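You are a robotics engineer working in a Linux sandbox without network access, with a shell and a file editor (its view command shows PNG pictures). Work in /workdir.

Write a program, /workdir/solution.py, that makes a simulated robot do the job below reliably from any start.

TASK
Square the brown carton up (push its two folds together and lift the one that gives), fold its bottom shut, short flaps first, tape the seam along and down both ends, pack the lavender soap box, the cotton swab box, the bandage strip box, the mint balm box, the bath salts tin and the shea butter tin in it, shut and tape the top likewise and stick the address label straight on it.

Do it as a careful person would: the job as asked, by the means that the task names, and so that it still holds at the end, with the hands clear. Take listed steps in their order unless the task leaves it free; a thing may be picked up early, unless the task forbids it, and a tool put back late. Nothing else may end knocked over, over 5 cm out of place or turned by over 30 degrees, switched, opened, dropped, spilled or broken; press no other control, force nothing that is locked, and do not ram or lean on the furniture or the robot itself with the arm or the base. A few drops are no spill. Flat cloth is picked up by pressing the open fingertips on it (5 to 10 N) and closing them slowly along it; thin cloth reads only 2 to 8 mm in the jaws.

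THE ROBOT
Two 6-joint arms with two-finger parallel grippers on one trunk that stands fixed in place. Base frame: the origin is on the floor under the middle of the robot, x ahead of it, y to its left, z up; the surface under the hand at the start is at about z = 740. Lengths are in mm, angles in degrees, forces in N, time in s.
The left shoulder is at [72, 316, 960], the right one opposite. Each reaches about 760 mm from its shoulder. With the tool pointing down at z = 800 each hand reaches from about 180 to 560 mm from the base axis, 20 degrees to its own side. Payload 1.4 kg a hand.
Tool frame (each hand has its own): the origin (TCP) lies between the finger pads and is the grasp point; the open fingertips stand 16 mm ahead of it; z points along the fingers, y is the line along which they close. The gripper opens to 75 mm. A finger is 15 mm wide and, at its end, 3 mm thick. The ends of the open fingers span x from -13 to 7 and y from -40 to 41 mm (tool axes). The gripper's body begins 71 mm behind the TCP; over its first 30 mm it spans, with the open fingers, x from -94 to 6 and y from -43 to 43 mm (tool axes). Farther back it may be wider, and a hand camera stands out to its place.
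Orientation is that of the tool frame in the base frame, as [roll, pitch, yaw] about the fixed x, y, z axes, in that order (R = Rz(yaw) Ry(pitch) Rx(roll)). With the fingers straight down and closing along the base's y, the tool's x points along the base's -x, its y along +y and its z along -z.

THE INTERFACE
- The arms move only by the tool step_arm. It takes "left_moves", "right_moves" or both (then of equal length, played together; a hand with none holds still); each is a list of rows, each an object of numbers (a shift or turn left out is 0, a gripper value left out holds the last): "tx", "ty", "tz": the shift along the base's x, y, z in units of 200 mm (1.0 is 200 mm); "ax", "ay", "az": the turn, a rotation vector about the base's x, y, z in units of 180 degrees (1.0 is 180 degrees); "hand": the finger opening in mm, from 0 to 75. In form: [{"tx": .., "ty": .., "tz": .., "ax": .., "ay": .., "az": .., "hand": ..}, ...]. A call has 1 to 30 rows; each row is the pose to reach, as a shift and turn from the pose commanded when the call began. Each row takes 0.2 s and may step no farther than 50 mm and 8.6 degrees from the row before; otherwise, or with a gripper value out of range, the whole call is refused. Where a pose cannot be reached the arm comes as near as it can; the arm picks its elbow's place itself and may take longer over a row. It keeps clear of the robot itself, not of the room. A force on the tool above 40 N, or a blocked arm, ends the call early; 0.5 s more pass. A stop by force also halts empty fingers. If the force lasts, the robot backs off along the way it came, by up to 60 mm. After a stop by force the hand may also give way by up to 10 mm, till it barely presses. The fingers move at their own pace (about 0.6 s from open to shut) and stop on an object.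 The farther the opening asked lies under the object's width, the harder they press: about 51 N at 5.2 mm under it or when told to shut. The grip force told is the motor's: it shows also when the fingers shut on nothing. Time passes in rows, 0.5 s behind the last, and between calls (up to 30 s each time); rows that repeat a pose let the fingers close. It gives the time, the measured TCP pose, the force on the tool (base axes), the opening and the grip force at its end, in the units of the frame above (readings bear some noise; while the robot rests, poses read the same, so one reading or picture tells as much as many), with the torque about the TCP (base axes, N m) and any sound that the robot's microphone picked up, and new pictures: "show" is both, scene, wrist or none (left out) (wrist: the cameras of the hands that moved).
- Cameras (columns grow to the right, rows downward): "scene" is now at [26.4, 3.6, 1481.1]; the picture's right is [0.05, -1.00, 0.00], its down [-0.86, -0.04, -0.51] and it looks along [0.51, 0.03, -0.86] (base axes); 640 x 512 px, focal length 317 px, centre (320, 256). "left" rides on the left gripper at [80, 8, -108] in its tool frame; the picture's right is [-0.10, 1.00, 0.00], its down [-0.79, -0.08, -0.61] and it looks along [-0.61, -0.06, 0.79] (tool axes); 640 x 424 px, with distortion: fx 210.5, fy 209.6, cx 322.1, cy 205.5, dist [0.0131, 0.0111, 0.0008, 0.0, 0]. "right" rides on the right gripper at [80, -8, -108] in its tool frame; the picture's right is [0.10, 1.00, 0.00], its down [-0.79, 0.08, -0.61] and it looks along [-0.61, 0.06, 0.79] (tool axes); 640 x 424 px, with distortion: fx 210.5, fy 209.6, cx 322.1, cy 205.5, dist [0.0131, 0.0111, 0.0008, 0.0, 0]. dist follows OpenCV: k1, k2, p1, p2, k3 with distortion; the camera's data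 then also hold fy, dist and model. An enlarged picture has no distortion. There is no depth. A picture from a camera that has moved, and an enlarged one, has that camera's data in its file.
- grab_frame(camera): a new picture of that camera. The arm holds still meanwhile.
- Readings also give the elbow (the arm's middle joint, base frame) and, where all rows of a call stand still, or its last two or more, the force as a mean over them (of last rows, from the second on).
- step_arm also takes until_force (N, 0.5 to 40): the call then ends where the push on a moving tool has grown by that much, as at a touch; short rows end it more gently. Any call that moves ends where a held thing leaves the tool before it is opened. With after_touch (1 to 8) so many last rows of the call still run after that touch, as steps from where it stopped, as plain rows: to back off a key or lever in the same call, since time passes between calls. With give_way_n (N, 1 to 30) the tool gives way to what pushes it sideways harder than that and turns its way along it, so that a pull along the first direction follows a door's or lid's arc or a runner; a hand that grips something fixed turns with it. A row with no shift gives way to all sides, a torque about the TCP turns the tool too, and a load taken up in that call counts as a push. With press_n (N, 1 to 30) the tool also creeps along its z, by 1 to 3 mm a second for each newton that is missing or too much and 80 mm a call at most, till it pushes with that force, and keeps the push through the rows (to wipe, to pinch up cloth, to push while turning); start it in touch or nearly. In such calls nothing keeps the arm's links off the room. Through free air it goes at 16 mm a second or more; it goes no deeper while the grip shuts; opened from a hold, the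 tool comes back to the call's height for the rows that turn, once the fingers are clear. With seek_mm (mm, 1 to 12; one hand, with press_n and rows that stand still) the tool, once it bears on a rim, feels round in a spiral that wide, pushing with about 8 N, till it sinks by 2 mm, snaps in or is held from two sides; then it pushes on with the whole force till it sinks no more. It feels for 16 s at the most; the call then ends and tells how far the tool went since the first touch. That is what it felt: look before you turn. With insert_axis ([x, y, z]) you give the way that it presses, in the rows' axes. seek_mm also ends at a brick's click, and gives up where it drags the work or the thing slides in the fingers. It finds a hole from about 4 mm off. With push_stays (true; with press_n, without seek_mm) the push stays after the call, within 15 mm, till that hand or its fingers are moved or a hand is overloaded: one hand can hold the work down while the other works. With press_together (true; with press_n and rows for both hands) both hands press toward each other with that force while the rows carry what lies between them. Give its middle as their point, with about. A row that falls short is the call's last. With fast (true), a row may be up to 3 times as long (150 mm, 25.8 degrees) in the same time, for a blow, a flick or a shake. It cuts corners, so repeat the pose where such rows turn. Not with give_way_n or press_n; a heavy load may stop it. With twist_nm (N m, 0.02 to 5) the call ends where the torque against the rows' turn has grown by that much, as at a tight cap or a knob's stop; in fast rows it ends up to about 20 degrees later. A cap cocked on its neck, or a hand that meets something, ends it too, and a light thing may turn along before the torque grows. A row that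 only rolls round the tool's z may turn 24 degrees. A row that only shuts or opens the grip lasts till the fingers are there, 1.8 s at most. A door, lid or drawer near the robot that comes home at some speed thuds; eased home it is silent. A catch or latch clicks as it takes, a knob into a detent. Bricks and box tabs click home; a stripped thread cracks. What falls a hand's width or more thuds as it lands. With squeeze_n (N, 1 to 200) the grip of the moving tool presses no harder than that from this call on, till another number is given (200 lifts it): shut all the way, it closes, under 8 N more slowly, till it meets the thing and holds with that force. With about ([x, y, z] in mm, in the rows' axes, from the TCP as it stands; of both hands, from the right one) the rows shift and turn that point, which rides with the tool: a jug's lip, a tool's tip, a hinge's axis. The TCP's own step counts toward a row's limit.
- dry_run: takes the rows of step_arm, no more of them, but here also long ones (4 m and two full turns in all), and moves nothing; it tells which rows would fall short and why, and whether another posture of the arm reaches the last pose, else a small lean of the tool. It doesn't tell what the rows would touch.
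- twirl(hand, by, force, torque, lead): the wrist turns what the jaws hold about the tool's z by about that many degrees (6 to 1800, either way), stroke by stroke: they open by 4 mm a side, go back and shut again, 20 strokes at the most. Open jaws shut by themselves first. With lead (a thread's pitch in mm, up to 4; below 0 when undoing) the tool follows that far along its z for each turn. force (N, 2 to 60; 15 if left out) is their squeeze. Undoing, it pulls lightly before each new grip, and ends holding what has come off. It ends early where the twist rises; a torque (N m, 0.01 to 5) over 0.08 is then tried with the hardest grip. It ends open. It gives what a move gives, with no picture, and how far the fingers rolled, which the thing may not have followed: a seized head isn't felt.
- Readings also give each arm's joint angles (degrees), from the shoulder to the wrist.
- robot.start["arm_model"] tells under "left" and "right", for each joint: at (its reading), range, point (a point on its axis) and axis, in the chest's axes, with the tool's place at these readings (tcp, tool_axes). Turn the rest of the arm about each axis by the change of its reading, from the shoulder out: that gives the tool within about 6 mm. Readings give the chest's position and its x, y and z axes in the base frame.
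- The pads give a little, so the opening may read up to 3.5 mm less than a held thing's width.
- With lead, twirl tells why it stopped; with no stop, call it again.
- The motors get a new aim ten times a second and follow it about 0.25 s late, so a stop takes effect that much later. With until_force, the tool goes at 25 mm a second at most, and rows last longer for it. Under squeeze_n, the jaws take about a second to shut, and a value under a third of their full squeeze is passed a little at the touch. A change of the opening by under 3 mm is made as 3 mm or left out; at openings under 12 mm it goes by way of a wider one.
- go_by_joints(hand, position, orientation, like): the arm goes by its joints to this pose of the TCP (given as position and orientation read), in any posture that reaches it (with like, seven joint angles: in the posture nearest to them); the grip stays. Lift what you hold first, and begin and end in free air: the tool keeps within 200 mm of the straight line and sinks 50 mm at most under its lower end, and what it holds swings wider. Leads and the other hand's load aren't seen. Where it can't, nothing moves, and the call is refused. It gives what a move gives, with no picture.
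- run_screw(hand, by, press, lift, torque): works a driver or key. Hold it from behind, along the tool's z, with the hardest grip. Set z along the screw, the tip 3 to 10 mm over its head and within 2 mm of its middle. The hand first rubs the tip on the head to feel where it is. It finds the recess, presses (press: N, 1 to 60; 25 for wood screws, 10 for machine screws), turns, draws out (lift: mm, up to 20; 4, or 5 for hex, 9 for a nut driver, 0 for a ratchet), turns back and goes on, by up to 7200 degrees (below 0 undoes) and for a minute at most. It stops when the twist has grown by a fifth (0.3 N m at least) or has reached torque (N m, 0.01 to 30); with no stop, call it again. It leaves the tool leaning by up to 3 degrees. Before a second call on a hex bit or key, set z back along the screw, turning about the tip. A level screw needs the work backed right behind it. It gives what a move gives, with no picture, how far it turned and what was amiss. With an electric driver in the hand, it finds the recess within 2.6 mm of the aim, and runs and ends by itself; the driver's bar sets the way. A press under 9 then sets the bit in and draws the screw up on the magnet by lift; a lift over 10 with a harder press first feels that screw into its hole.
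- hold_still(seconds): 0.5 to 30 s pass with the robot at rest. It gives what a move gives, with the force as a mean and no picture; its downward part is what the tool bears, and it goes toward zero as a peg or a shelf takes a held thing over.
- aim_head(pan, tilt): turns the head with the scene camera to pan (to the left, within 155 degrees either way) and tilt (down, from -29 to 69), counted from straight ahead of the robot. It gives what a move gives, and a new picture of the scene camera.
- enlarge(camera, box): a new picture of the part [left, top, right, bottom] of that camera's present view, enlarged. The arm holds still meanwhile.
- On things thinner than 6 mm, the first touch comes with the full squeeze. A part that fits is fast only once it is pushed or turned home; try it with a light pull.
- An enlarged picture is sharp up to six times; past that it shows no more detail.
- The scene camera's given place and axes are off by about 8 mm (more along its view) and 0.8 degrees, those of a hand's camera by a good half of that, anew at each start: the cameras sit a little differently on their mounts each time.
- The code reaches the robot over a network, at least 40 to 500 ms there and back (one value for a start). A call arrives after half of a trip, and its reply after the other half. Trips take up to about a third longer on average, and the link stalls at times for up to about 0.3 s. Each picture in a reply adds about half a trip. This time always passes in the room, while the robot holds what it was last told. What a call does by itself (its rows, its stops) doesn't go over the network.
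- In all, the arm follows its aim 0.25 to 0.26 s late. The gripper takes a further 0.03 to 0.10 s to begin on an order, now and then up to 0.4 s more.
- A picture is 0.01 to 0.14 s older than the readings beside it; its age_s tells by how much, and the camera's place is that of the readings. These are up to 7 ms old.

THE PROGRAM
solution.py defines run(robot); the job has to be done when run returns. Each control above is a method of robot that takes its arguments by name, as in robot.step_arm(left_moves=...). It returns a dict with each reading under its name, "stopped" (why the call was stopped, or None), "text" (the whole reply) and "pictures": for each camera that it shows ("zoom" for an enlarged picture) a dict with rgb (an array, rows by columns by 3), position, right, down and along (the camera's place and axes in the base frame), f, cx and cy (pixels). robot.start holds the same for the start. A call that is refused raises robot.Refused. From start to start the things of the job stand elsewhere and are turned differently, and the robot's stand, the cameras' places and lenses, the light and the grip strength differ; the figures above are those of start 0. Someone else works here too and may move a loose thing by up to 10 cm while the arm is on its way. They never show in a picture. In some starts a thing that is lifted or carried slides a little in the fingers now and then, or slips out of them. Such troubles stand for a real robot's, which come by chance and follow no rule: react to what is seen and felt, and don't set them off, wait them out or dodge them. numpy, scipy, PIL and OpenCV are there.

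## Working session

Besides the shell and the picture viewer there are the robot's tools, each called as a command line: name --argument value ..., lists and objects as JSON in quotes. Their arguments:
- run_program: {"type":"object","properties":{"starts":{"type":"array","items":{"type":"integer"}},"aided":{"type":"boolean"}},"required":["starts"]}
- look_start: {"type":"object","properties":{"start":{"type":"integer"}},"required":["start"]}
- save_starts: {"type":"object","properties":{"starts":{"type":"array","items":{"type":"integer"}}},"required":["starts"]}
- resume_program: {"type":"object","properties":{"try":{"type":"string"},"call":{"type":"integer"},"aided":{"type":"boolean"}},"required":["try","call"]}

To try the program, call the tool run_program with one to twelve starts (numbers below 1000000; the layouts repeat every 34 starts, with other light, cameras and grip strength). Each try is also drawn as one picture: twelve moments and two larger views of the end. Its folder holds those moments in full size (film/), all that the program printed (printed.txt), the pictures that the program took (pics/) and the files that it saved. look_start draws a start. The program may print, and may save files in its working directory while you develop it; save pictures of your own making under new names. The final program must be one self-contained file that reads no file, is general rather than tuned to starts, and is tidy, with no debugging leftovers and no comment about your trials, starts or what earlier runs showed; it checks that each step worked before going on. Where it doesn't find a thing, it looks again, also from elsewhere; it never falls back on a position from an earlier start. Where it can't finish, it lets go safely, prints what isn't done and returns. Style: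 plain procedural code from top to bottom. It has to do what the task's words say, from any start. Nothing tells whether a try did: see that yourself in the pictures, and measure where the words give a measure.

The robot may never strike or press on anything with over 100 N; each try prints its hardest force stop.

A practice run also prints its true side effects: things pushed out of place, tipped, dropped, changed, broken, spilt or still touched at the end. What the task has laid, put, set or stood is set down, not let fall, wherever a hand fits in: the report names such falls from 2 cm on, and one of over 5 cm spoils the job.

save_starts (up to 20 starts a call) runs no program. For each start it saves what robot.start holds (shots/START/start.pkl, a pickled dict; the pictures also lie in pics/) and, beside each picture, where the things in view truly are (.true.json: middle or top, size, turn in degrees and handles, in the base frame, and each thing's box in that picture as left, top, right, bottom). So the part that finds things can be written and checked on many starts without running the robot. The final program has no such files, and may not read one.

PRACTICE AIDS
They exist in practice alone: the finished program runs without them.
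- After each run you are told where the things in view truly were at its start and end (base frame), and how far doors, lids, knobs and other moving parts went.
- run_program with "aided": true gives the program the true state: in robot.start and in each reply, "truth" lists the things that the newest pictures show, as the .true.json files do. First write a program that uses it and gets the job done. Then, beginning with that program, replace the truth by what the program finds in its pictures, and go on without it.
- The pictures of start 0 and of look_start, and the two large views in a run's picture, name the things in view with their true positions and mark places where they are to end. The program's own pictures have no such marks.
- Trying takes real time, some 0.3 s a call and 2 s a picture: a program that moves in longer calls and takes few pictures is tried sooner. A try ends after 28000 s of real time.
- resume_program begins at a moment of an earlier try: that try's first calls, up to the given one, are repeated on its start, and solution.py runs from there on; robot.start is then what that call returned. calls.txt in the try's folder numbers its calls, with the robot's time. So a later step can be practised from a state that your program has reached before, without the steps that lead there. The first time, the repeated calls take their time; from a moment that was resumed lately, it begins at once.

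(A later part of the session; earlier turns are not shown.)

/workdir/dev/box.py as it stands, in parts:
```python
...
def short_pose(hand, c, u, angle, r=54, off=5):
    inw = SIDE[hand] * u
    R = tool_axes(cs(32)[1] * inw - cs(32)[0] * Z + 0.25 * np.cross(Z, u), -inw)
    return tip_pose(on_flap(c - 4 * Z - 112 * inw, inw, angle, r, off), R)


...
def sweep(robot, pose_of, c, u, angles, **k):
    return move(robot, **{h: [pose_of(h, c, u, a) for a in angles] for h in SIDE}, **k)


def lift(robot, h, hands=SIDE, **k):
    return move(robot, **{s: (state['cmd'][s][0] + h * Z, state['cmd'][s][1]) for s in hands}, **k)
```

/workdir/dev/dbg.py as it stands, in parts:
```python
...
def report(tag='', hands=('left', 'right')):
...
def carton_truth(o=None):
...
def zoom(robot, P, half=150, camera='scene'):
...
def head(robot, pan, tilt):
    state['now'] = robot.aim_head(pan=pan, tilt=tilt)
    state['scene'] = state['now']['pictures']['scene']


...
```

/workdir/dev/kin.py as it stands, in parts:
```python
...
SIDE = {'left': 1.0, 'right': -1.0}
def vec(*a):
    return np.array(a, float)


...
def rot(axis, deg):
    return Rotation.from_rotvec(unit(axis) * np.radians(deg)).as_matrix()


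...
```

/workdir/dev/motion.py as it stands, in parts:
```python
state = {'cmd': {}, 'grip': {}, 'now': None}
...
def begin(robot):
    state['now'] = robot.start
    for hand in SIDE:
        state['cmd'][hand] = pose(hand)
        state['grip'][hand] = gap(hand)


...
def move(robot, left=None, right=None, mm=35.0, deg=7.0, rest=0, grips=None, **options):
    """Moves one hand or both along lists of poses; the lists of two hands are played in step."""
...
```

View /workdir/pics/m.png

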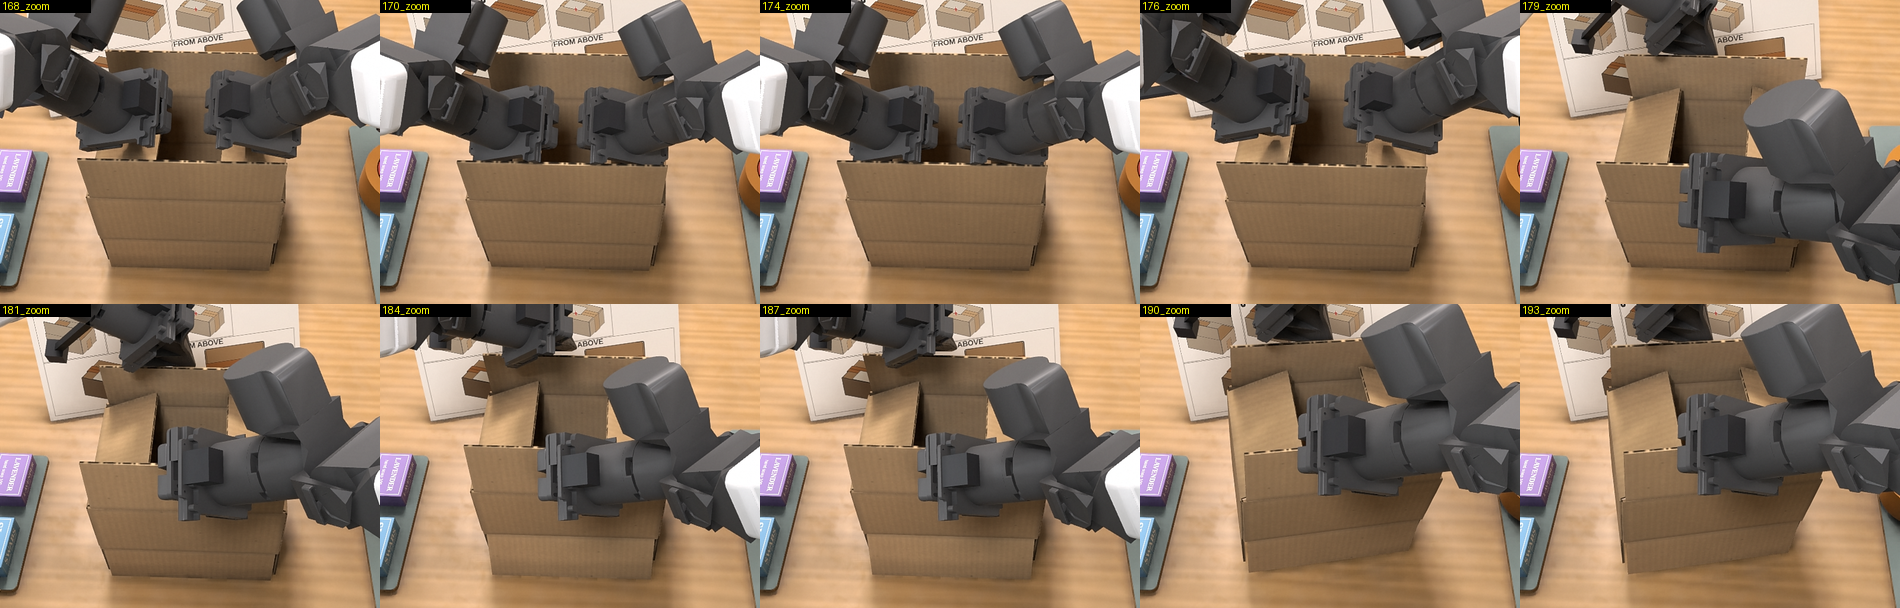

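```bash
cd /workdir; ls dev; ls runs | tail -5; cat dev/kin.py dev/motion.py
```

```text
box.py
dbg.py
e1.py
e2.py
e3.py
e4.py
e5.py
e6.py
e7.py
gs.py
gun.py
kin.py
lay.py
mk.sh
mont.py
motion.py
ortho.py
t1.py
ts.py
v.sh
026_start0
027_start0
028_start0
029_start0
030_start0
import numpy as np
import cv2
from scipy.spatial.transform import Rotation
from scipy.optimize import least_squares

TABLE = 740.0
X, Y, Z = np.eye(3)
SIDE = {'left': 1.0, 'right': -1.0}


def vec(*a):
    return np.array(a, float)


def unit(v):
    v = np.asarray(v, float)
    return v / np.linalg.norm(v)


def rot(axis, deg):
    return Rotation.from_rotvec(unit(axis) * np.radians(deg)).as_matrix()


def rotvec(R):
    return np.degrees(Rotation.from_matrix(R).as_rotvec())


def from_rotvec(v):
    return Rotation.from_rotvec(np.radians(v)).as_matrix()


def from_rpy(a):
    return Rotation.from_euler('xyz', a, degrees=True).as_matrix()


def to_rpy(R):
    return Rotation.from_matrix(R).as_euler('xyz', degrees=True)


def tool_axes(z, x):
    """Tool orientation with the fingers along z and the camera side toward x."""
    z = unit(z)
    x = unit(np.asarray(x, float) - z * np.dot(x, z))
    return np.column_stack([x, np.cross(z, x), z])


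DOWN = tool_axes(-Z, -X)
LO = vec(-148, -88, 2, -88, 2, -118)
HI = vec(173, 118, 175, 88, 178, 118)
SHOULDER_OUT, UPPER, FORE, FORE_OFF, WRIST, HAND, TCP_OFF = 20.0, 264.0, 245.0, 60.0, 73.7, 166.5, 43.5


def chain(hand, q):
    """Shoulder, elbow, the two wrist joints, TCP and tool axes for six joint angles."""
    s = SIDE[hand]
    R = rot(Z, -s * q[0])
    sh = vec(60, 300 * s, 960) + R @ vec(SHOULDER_OUT, 0, 0)
    R = R @ rot(Y, q[1])
    el = sh + R @ vec(0, 0, UPPER)
    R = R @ rot(Y, q[2])
    w1 = el + R @ vec(-FORE_OFF, 0, FORE)
    R = R @ rot(Y, q[3])
    w2 = w1 + R @ vec(0, 0, WRIST)
    R = R @ rot(X, -s * (q[4] - 90)) @ rot(Z, -s * q[5])
    return sh, el, w1, w2, w2 + R @ vec(TCP_OFF, 0, HAND), R


def solve_arm(hand, p, R):
    """Joint angles for a TCP pose and the least distance to a joint limit in degrees (below 0: out of reach)."""
    s = SIDE[hand]
    w2 = p - R @ vec(TCP_OFF, 0, HAND) - vec(60, 300 * s, 960)
    az = np.degrees(np.arctan2(w2[1], w2[0]))
    A = rot(Z, -az) @ R
    side = -np.degrees(np.arcsin(np.clip(A[1, 2], -1, 1)))
    pitch = np.degrees(np.arctan2(A[0, 2], A[2, 2]))
    if pitch < -45:
        pitch += 360
    B = (rot(Y, pitch) @ rot(X, side)).T @ A
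    roll = np.degrees(np.arctan2(B[1, 0], B[0, 0]))
    r = np.hypot(w2[0], w2[1]) - SHOULDER_OUT - WRIST * np.sin(np.radians(pitch))
    h = w2[2] - WRIST * np.cos(np.radians(pitch))
    fore, d = np.hypot(FORE, FORE_OFF), np.hypot(r, h)
    c = (d * d - UPPER ** 2 - fore ** 2) / (2 * UPPER * fore)
    bend = np.arccos(np.clip(c, -1, 1))
    q2 = np.degrees(np.arctan2(r, h) - np.arctan2(fore * np.sin(bend), UPPER + fore * np.cos(bend)))
    q3 = np.degrees(bend + np.arctan2(FORE_OFF, FORE))
    q = vec(-s * az, q2, q3, pitch - q2 - q3, 90 - s * side, -s * roll)
    return q, min(np.min(q - LO), np.min(HI - q), (UPPER + fore - 6 - d) / 1.5)


def margin(hand, target):
    return solve_arm(hand, *target)[1]


def eased(hand, target, spare=1.5):
    """The pose with the least change of the tool's lean or roll that the arm can reach."""
    p, R = target
    if margin(hand, target) >= spare:
        return target
    q = solve_arm(hand, p, R)[0]
    R = R @ rot(Z, SIDE[hand] * (q[5] - np.clip(q[5], LO[5] + spare + 1, HI[5] - spare - 1)))
    axis = np.cross(unit((p - vec(60, 300 * SIDE[hand], 0)) * vec(1, 1, 0)), Z)
    for lean in np.arange(0, 70, 0.5):
        for sign in (1, -1):
            if margin(hand, (p, rot(axis, sign * lean) @ R)) >= spare:
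                return p, rot(axis, sign * lean) @ R
    return target
state = {'cmd': {}, 'grip': {}, 'now': None}


def pose(hand):
    """The TCP pose as the motors read it."""
    now = state['now']
    return np.array(now[hand + '_position'], float), from_rpy(now[hand + '_orientation'])


def force(hand):
    return np.array(state['now'][hand + '_wrist_force'], float)


def gap(hand):
    return float(state['now'][hand + '_finger_gap'])


def begin(robot):
    state['now'] = robot.start
    for hand in SIDE:
        state['cmd'][hand] = pose(hand)
        state['grip'][hand] = gap(hand)


def between(a, b, t):
    return a[0] + (b[0] - a[0]) * t, from_rotvec(rotvec(b[1] @ a[1].T) * t) @ a[1]


def steps(a, b, mm, deg):
    return max(np.linalg.norm(b[0] - a[0]) / mm, np.linalg.norm(rotvec(b[1] @ a[1].T)) / deg)


def play(robot, rows, grips=None, **options):
    """Sends absolute poses, a list for each hand, in calls of 30 rows at most."""
    n = len(next(iter(rows.values())))
    for hand, opening in (grips or {}).items():
        state['grip'][hand] = opening
    for first in range(0, n, 30):
        moves = {}
        for hand, poses in rows.items():
            p0, R0 = state['cmd'][hand]
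            moves[hand + '_moves'] = []
            for p, R in poses[first:first + 30]:
                t, a = (p - p0) / 200, rotvec(R @ R0.T) / 180
                row = dict(zip(('tx', 'ty', 'tz', 'ax', 'ay', 'az'), map(float, (*t, *a))))
                if grips and hand in grips:
                    row['hand'] = float(grips[hand])
                moves[hand + '_moves'].append(row)
        now = state['now'] = robot.step_arm(**moves, **options)
        now['stopped'] = now['stopped'] or next((k + ': ' + str(now[k]) for k in now if 'out of reach' in k), None)
        for hand, poses in rows.items():
            state['cmd'][hand] = pose(hand) if now['stopped'] else poses[first:first + 30][-1]
        if now['stopped']:
            break
    return now['stopped']


def move(robot, left=None, right=None, mm=35.0, deg=7.0, rest=0, grips=None, **options):
    """Moves one hand or both along lists of poses; the lists of two hands are played in step."""
    ways = {h: [state['cmd'][h]] + [eased(h, t) for t in (w if isinstance(w, list) else [w])]
            for h, w in (('left', left), ('right', right)) if w is not None}
    legs = max(len(w) for w in ways.values()) - 1
    ways = {h: w + w[-1:] * (legs + 1 - len(w)) for h, w in ways.items()}
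    length = np.cumsum([0] + [max(1e-3, *(steps(w[i], w[i + 1], mm, deg) for w in ways.values())) for i in range(legs)])
    n = int(np.ceil(length[-1]))
    rows = {h: [] for h in ways}
    for u in np.interp(np.arange(1, n + 1) / n * length[-1], length, np.arange(legs + 1)):
        i = min(int(u), legs - 1)
        for h, w in ways.items():
            rows[h].append(eased(h, between(w[i], w[i + 1], u - i), 1.0))
    fine = {h: [] for h in ways}
    for i in range(n):
        legs = {h: (rows[h][i - 1] if i else state['cmd'][h], rows[h][i]) for h in ways}
        parts = max(1, int(np.ceil(max(steps(a, b, 48, 8.3) for a, b in legs.values()))))
        for h, (a, b) in legs.items():
            fine[h] += [between(a, b, (k + 1) / parts) for k in range(parts)]
    return play(robot, {h: r + r[-1:] * rest for h, r in fine.items()}, grips, **options)


def grip(robot, hand, opening, **options):
    return play(robot, {hand: [state['cmd'][hand]] * 2}, {hand: opening}, **options)
```

```bash
cd /workdir; cat dev/box.py dev/gun.py dev/dbg.py dev/e3.py dev/e6.py dev/mk.sh dev/v.sh
```

```text
PARK = {'left': (vec(200, 520, 1020), DOWN), 'right': (vec(200, -520, 1020), DOWN)}


def cs(deg):
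    return np.cos(np.radians(deg)), np.sin(np.radians(deg))


def squeeze_pose(hand, c, u, pitch, out, inward=70):
    """Open fingertips on an end wall: c is the point between the two hands, out the distance off the wall."""
    a, inw = rot(u, 90 - pitch) @ np.cross(Z, u), SIDE[hand] * u
    R = tool_axes(cs(inward)[0] * a + cs(inward)[1] * inw, inw)
    return c - (110 + out) * inw - R @ vec(6, 0, 16), R


def quarter_turn(robot, c0, u0, c1, u1, hold, lift, opening=44, p0=112):
    """Tips the carton away from the robot by a quarter turn. hold: where it is held, from its middle (forward, up)."""
    def both(c, u, turn, out, up=0):
        P = c + rot(u, -turn) @ (hold[0] * np.cross(Z, u) + hold[1] * Z) + up * Z
        return {h: squeeze_pose(h, P, u, p0 + turn, out) for h in SIDE}
    def go(way, **k):
        return move(robot, left=[w['left'] for w in way], right=[w['right'] for w in way], **k)
    go([both(c0, u0, 0, 40, 130), both(c0, u0, 0, 25)], grips={'left': opening, 'right': opening}, rest=2)
    report('beside')
    go([both(c0, u0, 0, -4)], mm=6, rest=2); report('squeezed')
    zoom(robot, c0, 260); carton_truth()
    way = []
    for t in np.linspace(0, 1, 13):
        way.append(both(c0 + (c1 - c0) * t, unit(u0 + (u1 - u0) * t), 90 * t, -4, 15 + lift * np.sin(np.pi * t)))
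    go(way[:7], mm=12, deg=4); report('half'); zoom(robot, c0, 260); carton_truth()
    go(way[7:], mm=12, deg=4); report('turned'); zoom(robot, c1, 260); carton_truth()
    go([both(c1, u1, 90, -4, -3)], mm=5, rest=2); report('down')
    go([both(c1, u1, 90, 25)], mm=8)
    move(robot, **{h: (p + 90 * Z - SIDE[h] * 50 * u1, R) for h, (p, R) in state['cmd'].items()})
    zoom(robot, c1, 260); carton_truth()


def stand_up(robot, hand, edge0, u0, depth, edge1, u1, beta=45, dip=14, short=4):
    """Takes the lying carton by its upper near flap and stands it on its far end.
    edge0, edge1: the middle of its far lower edge before and after; depth: from there to the flap's free edge."""
    s = SIDE[hand]

    def at(edge, u, turn, tool_turn, back=0, up=0):
        v = np.cross(Z, u)
        zt = cs(beta)[0] * v + s * cs(beta)[1] * u
        R = rot(u, -tool_turn) @ tool_axes(zt, -s * u)
        g = -(depth - 22) * v + 154 * Z - s * 15 * u
        return edge + rot(u, -turn) @ g - back * R[:, 2] + up * Z, R
    move(robot, **{hand: [at(edge0, u0, 0, dip + 10, 70, 70), at(edge0, u0, 0, dip, 55, 6)]}, grips={hand: 50}, rest=1)
    move(robot, **{hand: at(edge0, u0, 0, dip, 0, 8)}, mm=12, rest=1); report('at flap', [hand])
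    zoom(robot, edge0 + 100 * Z - 120 * X, 220)
    grip(robot, hand, 0, squeeze_n=30); report('gripped', [hand])
    zoom(robot, edge0 + 100 * Z - 120 * X, 220); carton_truth()
    way = []
    for t in np.linspace(0, 1, 11)[1:]:
        k = min(1, t * 1.4)
        turn = (90 - short) * t
        way.append(at(edge0 + (edge1 - edge0) * k, unit(u0 + (u1 - u0) * k), turn, max(dip, turn), 0, 28 * min(1, 4 * t, 0.3 + 4 * (1 - t))))
    move(robot, **{hand: way[:5]}, mm=15, deg=4); report('half', [hand])
    zoom(robot, edge1 + 150 * Z, 250); carton_truth()
    move(robot, **{hand: way[5:]}, mm=15, deg=4); report('up', [hand])
    move(robot, **{hand: at(edge1, u1, 90, 90 - short, 0, -5)}, mm=6, rest=1); report('down', [hand])
    zoom(robot, edge1 + 150 * Z, 250); carton_truth()
    grip(robot, hand, 40)
    move(robot, **{hand: at(edge1, u1, 90, 90 - short, 70, 0)}, mm=15)


def on_flap(hinge, inward, angle, r, off):
    """The point r from the hinge on the outer face of a flap that is folded in by angle."""
    return hinge + r * (cs(angle)[0] * Z + cs(angle)[1] * inward) + off * (cs(angle)[1] * Z - cs(angle)[0] * inward)


def short_pose(hand, c, u, angle, r=54, off=5):
    inw = SIDE[hand] * u
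    R = tool_axes(cs(32)[1] * inw - cs(32)[0] * Z + 0.25 * np.cross(Z, u), -inw)
    return tip_pose(on_flap(c - 4 * Z - 112 * inw, inw, angle, r, off), R)


def long_pose(hand, c, u, angle, r=54, off=6):
    along, inw = SIDE[hand] * u, -SIDE[hand] * np.cross(Z, u)
    R = tool_axes(cs(52)[1] * along - cs(52)[0] * Z + (0.0 if hand == 'left' else 0.35) * inw, -along)
    return tip_pose(on_flap(c - 77 * inw, inw, angle, r, off), R)


def sweep(robot, pose_of, c, u, angles, **k):
    return move(robot, **{h: [pose_of(h, c, u, a) for a in angles] for h in SIDE}, **k)


def lift(robot, h, hands=SIDE, **k):
    return move(robot, **{s: (state['cmd'][s][0] + h * Z, state['cmd'][s][1]) for s in hands}, **k)
ROLLER = vec(235, -34, 0)
def gun_grip(gx, flip, gz=-4):
    return vec(gx, 0, gz), tool_axes(-Z, X if flip else -X)
def gun_axes(d, lean):
    gx = -Z * np.cos(np.radians(lean)) - d * np.sin(np.radians(lean)); gz = np.cross(Z, d)
    return np.column_stack([gx, np.cross(gz, gx), gz])
def hand_for(roller, G, g):
    return roller + G @ (g[0] - ROLLER), G @ g[1]
def at(origin, G, g, up=0):
    return origin + G @ g[0] + up * Z, G @ g[1]
def up(t, h):
    return t[0] + h * Z, t[1]
import json, pickle
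from PIL import Image
_n = [0]


def truth(o=None):
    o = o or max((state["now"], state.get("seen", state["now"])), key=lambda r: r.get("t", 1e9) if "truth" in r else -1)
    t = o.get('truth', [])
    return {x['name'].replace('brown carton ', ''): x for x in (t['things'] if isinstance(t, dict) else t)}


def report(tag='', hands=('left', 'right')):
    n = state['now']
    s = f"[{n['t']:.1f}] {tag}"
    for h in hands:
        p, R = pose(h); c = state['cmd'][h]
        s += f" | {h[0]} p{p.round(0)} e{(p - c[0]).round(0)} a{rotvec(R @ c[1].T).round(0)} F{force(h).round(0)} g{gap(h):.0f}"
    if n['stopped']:
        s += ' STOP ' + str(n['stopped'])
    for k in n:
        if 'sound' in k or 'heard' in k: s += f' {k}={n[k]}'
    print(s)


def carton_truth(o=None):
    T = truth(o)
    c = T.get('brown carton')
    s = '' if c is None else f"c{c['centre']} y{c['yaw']} t{c['tilt']} sz{c['size']} "
    for k, v in T.items():
        if 'now' in v:
            s += ''.join(w[0] for w in k.split()) + f"={v['now']:.0f} "
    print('   T:', s)
    return T


def project(pic, P):
    d = np.atleast_2d(P) - pic['position']
    z = d @ pic['along']
    return np.column_stack([pic['cx'] + pic['f'] * (d @ pic['right']) / z, pic['cy'] + pic['f'] * (d @ pic['down']) / z])


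def zoom(robot, P, half=150, camera='scene'):
    pic = state['scene']
    u, v = project(pic, P)[0]
    w = half * pic['f'] / ((P - pic['position']) @ pic['along'])
    u = np.clip(u, w, 640 - w); v = np.clip(v, .8 * w, 512 - .8 * w)
    o = robot.enlarge(camera=camera, box=[int(u - w), int(v - .8 * w), int(u + w), int(v + .8 * w)])
    state["seen"] = o
    return o


def head(robot, pan, tilt):
    state['now'] = robot.aim_head(pan=pan, tilt=tilt)
    state['scene'] = state['now']['pictures']['scene']


def tip_pose(tip, R, off=(0, 0, 16)):
    return tip - R @ vec(*off), R
def run(robot):
    begin(robot)
    T = truth()
    c = vec(*T['brown carton']['centre']); c[2] = TABLE
    u = rot(Z, T['brown carton']['yaw']) @ X; v = np.cross(Z, u)
    RL = rot(v, -35) @ tool_axes(-Z, -v)
    RR = rot(v, 15) @ tool_axes(-Z, -v)
    lf, rf = c - 124 * u, c + 274 * u
    move(robot, left=[tip_pose(lf + 200 * Z, RL), tip_pose(lf + 25 * Z, RL)], right=[tip_pose(rf + 200 * Z, RR), tip_pose(rf + 25 * Z, RR)], grips={'left': 0, 'right': 0}, rest=2)
    head(robot, 0, 58)
    move(robot, left=tip_pose(lf - 1 * Z, RL), right=tip_pose(rf + 0 * Z, RR), mm=8)
    report('down')
    move(robot, left=tip_pose(c - 110 * u - 1 * Z, RL), right=tip_pose(c + 258 * u + 1 * Z, RR), mm=4)
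    report('pinch')
    zoom(robot, c + 75 * u + 40 * Z, 260); carton_truth()
    def arc(a, r=146):
        return tip_pose(c + 110 * u + r * (np.cos(np.radians(a)) * u + np.sin(np.radians(a)) * Z), RR)
    last = 0
    for a in (10, 25, 50, 90, 110):
        move(robot, right=[arc(b, 146 if b < 40 else 140) for b in np.linspace(last, a, 5)[1:]], mm=8); last = a
        report(f'arc {a}')
        zoom(robot, c + 75 * u + 40 * Z, 260); carton_truth()
    move(robot, right=[arc(b, 140) for b in (100, 90, 80, 70, 60)], mm=8)
    report('back')
    zoom(robot, c + 75 * u + 40 * Z, 260); carton_truth()
    move(robot, right=[tip_pose(c + 270 * u + 150 * Z, RR)], mm=8)
    zoom(robot, c + 75 * u + 40 * Z, 260); carton_truth()
    state['now'] = robot.hold_still(seconds=10); carton_truth()
    zoom(robot, c + 75 * u + 40 * Z, 260); carton_truth()
def run(robot):
    begin(robot)
    head(robot, 0, 55)
    c, u = vec(445, 25, 912), rot(Z, -91) @ X
    def see(tag):
        report(tag); zoom(robot, c, 230); carton_truth()
    move(robot, **{h: [(lambda t: (t[0] + 50 * Z, t[1]))(short_pose(h, c, u, -25)), short_pose(h, c, u, -20)] for h in SIDE}, grips={'left': 0, 'right': 0})
    sweep(robot, short_pose, c, u, np.linspace(-20, 90, 12), mm=8); see('short 90')
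    sweep(robot, short_pose, c, u, np.linspace(90, 128, 5), mm=6, rest=2); see('short 128')
    state['now'] = robot.hold_still(seconds=12); see('held')
    sweep(robot, short_pose, c, u, np.linspace(128, 60, 5), mm=10); see('let go')
    lift(robot, 90)
    move(robot, **{h: [(lambda t: (t[0] + 50 * Z, t[1]))(long_pose(h, c, u, -20)), long_pose(h, c, u, -15)] for h in SIDE}); see('at long')
    sweep(robot, long_pose, c, u, np.linspace(-15, 45, 7), mm=8); see('long 45')
    sweep(robot, long_pose, c, u, np.linspace(45, 98, 6), mm=6, rest=2); see('long 98')
    state['now'] = robot.hold_still(seconds=20); see('held')
    sweep(robot, long_pose, c, u, np.linspace(98, 30, 5), mm=10); lift(robot, 50); see('let go')
    state['now'] = robot.hold_still(seconds=20); see('later')
#!/bin/bash
cd /workdir/dev; cat kin.py motion.py dbg.py "$@" > ../solution.py; python3 -m py_compile ../solution.py
#!/bin/bash
# v.sh cols width [glob] : montage of the last run's zooms
cd /workdir; d=$(ls -dt runs/* | head -1); echo $d; python3 dev/mont.py $1 $2 $(ls $d/pics/*${3:-zoom}.png | tail -${4:-12})
```

```bash
cd /workdir; cat dev/e7.py | head -60; cat dev/e5.py; tail -40 runs/030_start0/printed.txt | cut -c1-260; tail -12 runs/030_start0/calls.txt | cut -c1-200
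```

```text
def run(robot):
    begin(robot)
    head(robot, 0, 58)
    for inward, pitch in ((70, 135), (70, 160), (70, 180), (82, 180), (55, 180), (30, 180), (15, 180), (55, 104), (40, 104), (25, 104), (55, 125)):
        zoom(robot, vec(450, 30, 850), 250); T = truth()
        a, b = vec(*T['left wall']['centre']), vec(*T['right wall']['centre'])
        c = (a + b) / 2; u = rot(Z, -92) @ X
        def both(out, up):
            return {h: squeeze_pose(h, c + (45 + up) * Z, u, pitch, out, inward) for h in SIDE}
        move(robot, **both(30, 0), grips={'left': 30, 'right': 30}, rest=2)
        move(robot, **both(-3, 0), mm=6, rest=1)
        move(robot, **both(-3, 22), mm=5)
        zoom(robot, c + 80 * Z, 220); T = truth()
        z = [v['centre'][2] for k in ('left wall', 'right wall') for v in [T.get(k)] if v]
        print(inward, pitch, 'down', [round(-pose(h)[1][2, 2], 2) for h in SIDE], z, force('left').round(0), force('right').round(0), state['now']['stopped'])
        move(robot, **both(-3, 3), mm=5)
        move(robot, **both(30, 3), mm=10)
def run(robot):
    begin(robot)
    head(robot, 0, 58)
    g2 = gun_grip(45, True)
    def see(tag, P, half=110):
        report(tag, ['right']); zoom(robot, P, half)
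    RL = rot(X, -35) @ DOWN
    move(robot, left=[tip_pose(vec(530, 170, 900), RL), tip_pose(vec(530, 170, 770), RL)], grips={'left': 0})
    move(robot, left=tip_pose(vec(530, 170, 742), RL), mm=8)
    d = rot(Z, 100) @ X
    for lean, P, n in ((50, vec(470, -140, 765), 70), (-28, vec(400, -120, 765), 70), (20, vec(430, 70, 765), 70)):
        G = gun_axes(d, lean)
        move(robot, right=hand_for(P + 60 * Z, G, g2), mm=20, deg=5, rest=2); report('up', ['right'])
        move(robot, right=hand_for(P - 50 * Z, G, g2), mm=8, rest=2); see('pressed', P)
        move(robot, right=hand_for(P + n * d - 50 * Z, G, g2), mm=6, rest=2); see('drawn', P + 30 * d)
        move(robot, right=hand_for(P + (n + 20) * d + 50 * Z, gun_axes(d, min(lean, 0)), g2), mm=8, deg=4, rest=2); see('lift', P + 40 * d + 20 * Z, 150)
[200.3] short 90 | l p[446. 100. 932.] e[4. 9. 6.] a[ 2. -2.  1.] F[1. 4. 7.] g0 | r p[445. -49. 927.] e[ 5. -8.  1.] a[-2. -2. -2.] F[-1. -5.  8.] g0
   T: c[374.0, 33.0, 864.0] y-91.0 t90 sz[220.0, 96.0, 4.0] lbf=79 rbf=79 rw=87 lw=87 fbf=-2 bbf=-2 bw=93 
[203.0] short 128 | l p[448.  89. 904.] e[  6. -10.  13.] a[-3. -2. -1.] F[ 1. -1. 10.] g0 | r p[449. -36. 901.] e[10. 13.  9.] a[ 3. -3. -0.] F[2. 2. 7.] g0
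   T: c[371.0, 32.0, 864.0] y-91.0 t90 sz[220.0, 96.0, 4.0] rbf=108 lbf=109 lw=87 rw=87 fbf=-1 bw=93 bbf=-2 
[216.0] held | l p[448.  89. 904.] e[  6. -10.  12.] a[-3. -2. -1.] F[ 0. -1.  9.] g0 | r p[449. -36. 901.] e[ 9. 13.  9.] a[ 3. -3.  0.] F[-0.  2.  7.] g0
   T: c[371.0, 32.0, 864.0] y-91.0 t90 sz[220.0, 96.0, 4.0] rbf=108 lbf=109 lw=87 rw=87 fbf=-1 bw=93 bbf=-2 
[218.5] let go | l p[442. 101. 952.] e[-0.  0. -1.] a[-0. -0. -0.] F[-0. -0. -2.] g0 | r p[437. -48. 946.] e[-2.  2. -6.] a[-0. -0. -1.] F[ 1.  1. -1.] g0
   T: c[370.0, 33.0, 864.0] y-91.0 t90 sz[220.0, 96.0, 4.0] lbf=65 rbf=64 rw=87 lw=87 fbf=-1 bbf=-2 bw=93 
[222.2] at long | l p[542.  38. 975.] e[-0.  2.  2.] a[-0. -1. -0.] F[ 7. -1.  3.] g0 | r p[342.  15. 969.] e[-1.  0. -3.] a[-0.  0. -1.] F[-3. -2. -1.] g0
   T: c[369.0, 33.0, 864.0] y-91.0 t90 sz[220.0, 96.0, 4.0] bbf=0 fbf=-1 bw=93 lbf=65 rbf=64 lw=87 rw=87 
[224.8] long 45 | l p[525.  38. 978.] e[37.  2. 13.] a[ -1. -11.   0.] F[13.  1.  6.] g0 | r p[369.  25. 958.] e[-27.  11.  -6.] a[2. 6. 4.] F[-13.  -3.   4.] g0
   T: c[365.0, 31.0, 864.0] y-91.0 t90 sz[220.0, 96.0, 4.0] fbf=6 bbf=6 bw=90 rbf=65 lbf=65 rw=90 lw=90 
[228.1] long 98 | l p[547.  36. 969.] e[79. -1. 49.] a[ -2. -26.   1.] F[15.  7. 20.] g0 | r p[390.  34. 926.] e[-27.  21.   6.] a[4. 5. 6.] F[-15.  -4.  17.] g0
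   T: c[388.0, 30.0, 861.0] y-91.0 t90 sz[220.0, 96.0, 4.0] fbf=6 bbf=6 lbf=65 bw=90 rbf=65 lw=90 ftf=-17 
[249.2] held | l p[547.  36. 969.] e[79. -1. 49.] a[ -2. -26.   1.] F[12.  8. 18.] g0 | r p[390.  34. 926.] e[-26.  21.   6.] a[4. 5. 6.] F[-17.  -4.  17.] g0
   T: c[388.0, 30.0, 861.0] y-91.0 t90 sz[220.0, 96.0, 4.0] fbf=6 bbf=7 lbf=66 bw=90 rbf=66 lw=90 ftf=-17 
[252.7] let go | l p[ 518.   39. 1023.] e[17.  3.  1.] a[ 0. -6.  0.] F[-3.  3. -3.] g0 | r p[ 369.   13. 1002.] e[-15.  -2. -19.] a[-2.  5.  1.] F[-4. -1. -4.] g0
   T: c[376.0, 15.0, 895.0] y-77.0 t86 sz[220.0, 96.0, 4.0] bbf=6 fbf=6 lbf=66 bw=90 rbf=66 lw=90 rw=90 
[273.8] later | l p[ 518.   40. 1023.] e[17.  3.  2.] a[ 0. -6.  0.] F[ 4.  2. -0.] g0 | r p[ 368.   13. 1003.] e[-16.  -1. -18.] a[-2.  5.  1.] F[-4. -1. -2.] g0
   T: c[374.0, 15.0, 896.0] y-77.0 t86 sz[220.0, 96.0, 4.0] bbf=6 fbf=6 lbf=66 bw=90 rbf=66 lw=90 rw=90 
143 222.4 s enlarge
144 224.8 s step_arm
145 225.1 s enlarge
146 228.1 s step_arm
147 228.3 s enlarge
148 249.2 s hold_still
149 249.3 s enlarge
150 251.6 s step_arm
151 252.7 s step_arm
152 252.9 s enlarge
153 273.8 s hold_still
154 274.0 s enlarge
```

View /workdir/start0/pics/000_scene.png

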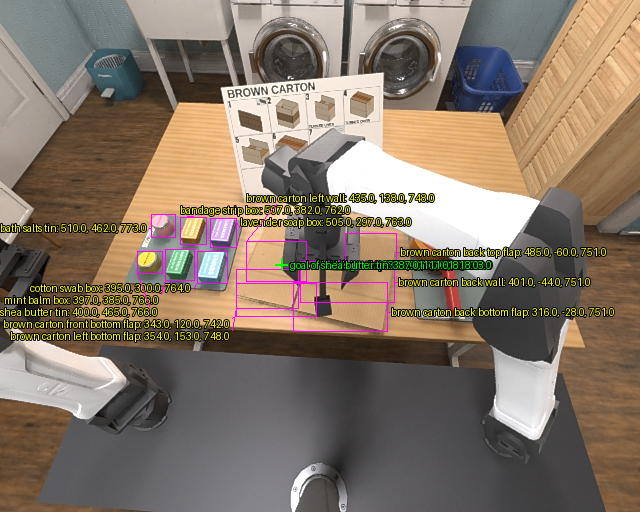

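```bash
cd /workdir
cat > dev/e8.py <<'E'
def run(robot):
    begin(robot)
    head(robot, 0, 55)
    c, u = vec(445, 25, 912), rot(Z, -91) @ X
    def see(tag):
        report(tag); zoom(robot, c, 230); carton_truth()
    def sp(h, c, u, a):
        return short_pose(h, c, u, a, r=50)
    move(robot, **{h: [(lambda t: (t[0] + 50 * Z, t[1]))(sp(h, c, u, -25)), sp(h, c, u, -20)] for h in SIDE}, grips={'left': 0, 'right': 0})
    sweep(robot, sp, c, u, np.linspace(-20, 90, 12), mm=8)
    sweep(robot, sp, c, u, np.linspace(90, 128, 5), mm=6, rest=2); see('short 128')
    for dwell in (1, 8, 30, 120):
        for k in range(int(np.ceil(dwell / 30))):
            state['now'] = robot.hold_still(seconds=min(dwell, 30))
        carton_truth()
        sweep(robot, sp, c, u, np.linspace(128, 30, 5), mm=20); see(f'let go after {dwell}')
        sweep(robot, sp, c, u, np.linspace(30, 128, 5), mm=12)
    lift(robot, -25, mm=6, rest=2); see('deeper')
    state['now'] = robot.hold_still(seconds=15); carton_truth()
    lift(robot, 90, mm=10); see('up')
E
dev/mk.sh box.py e8.py
```

```text
(no output)
```

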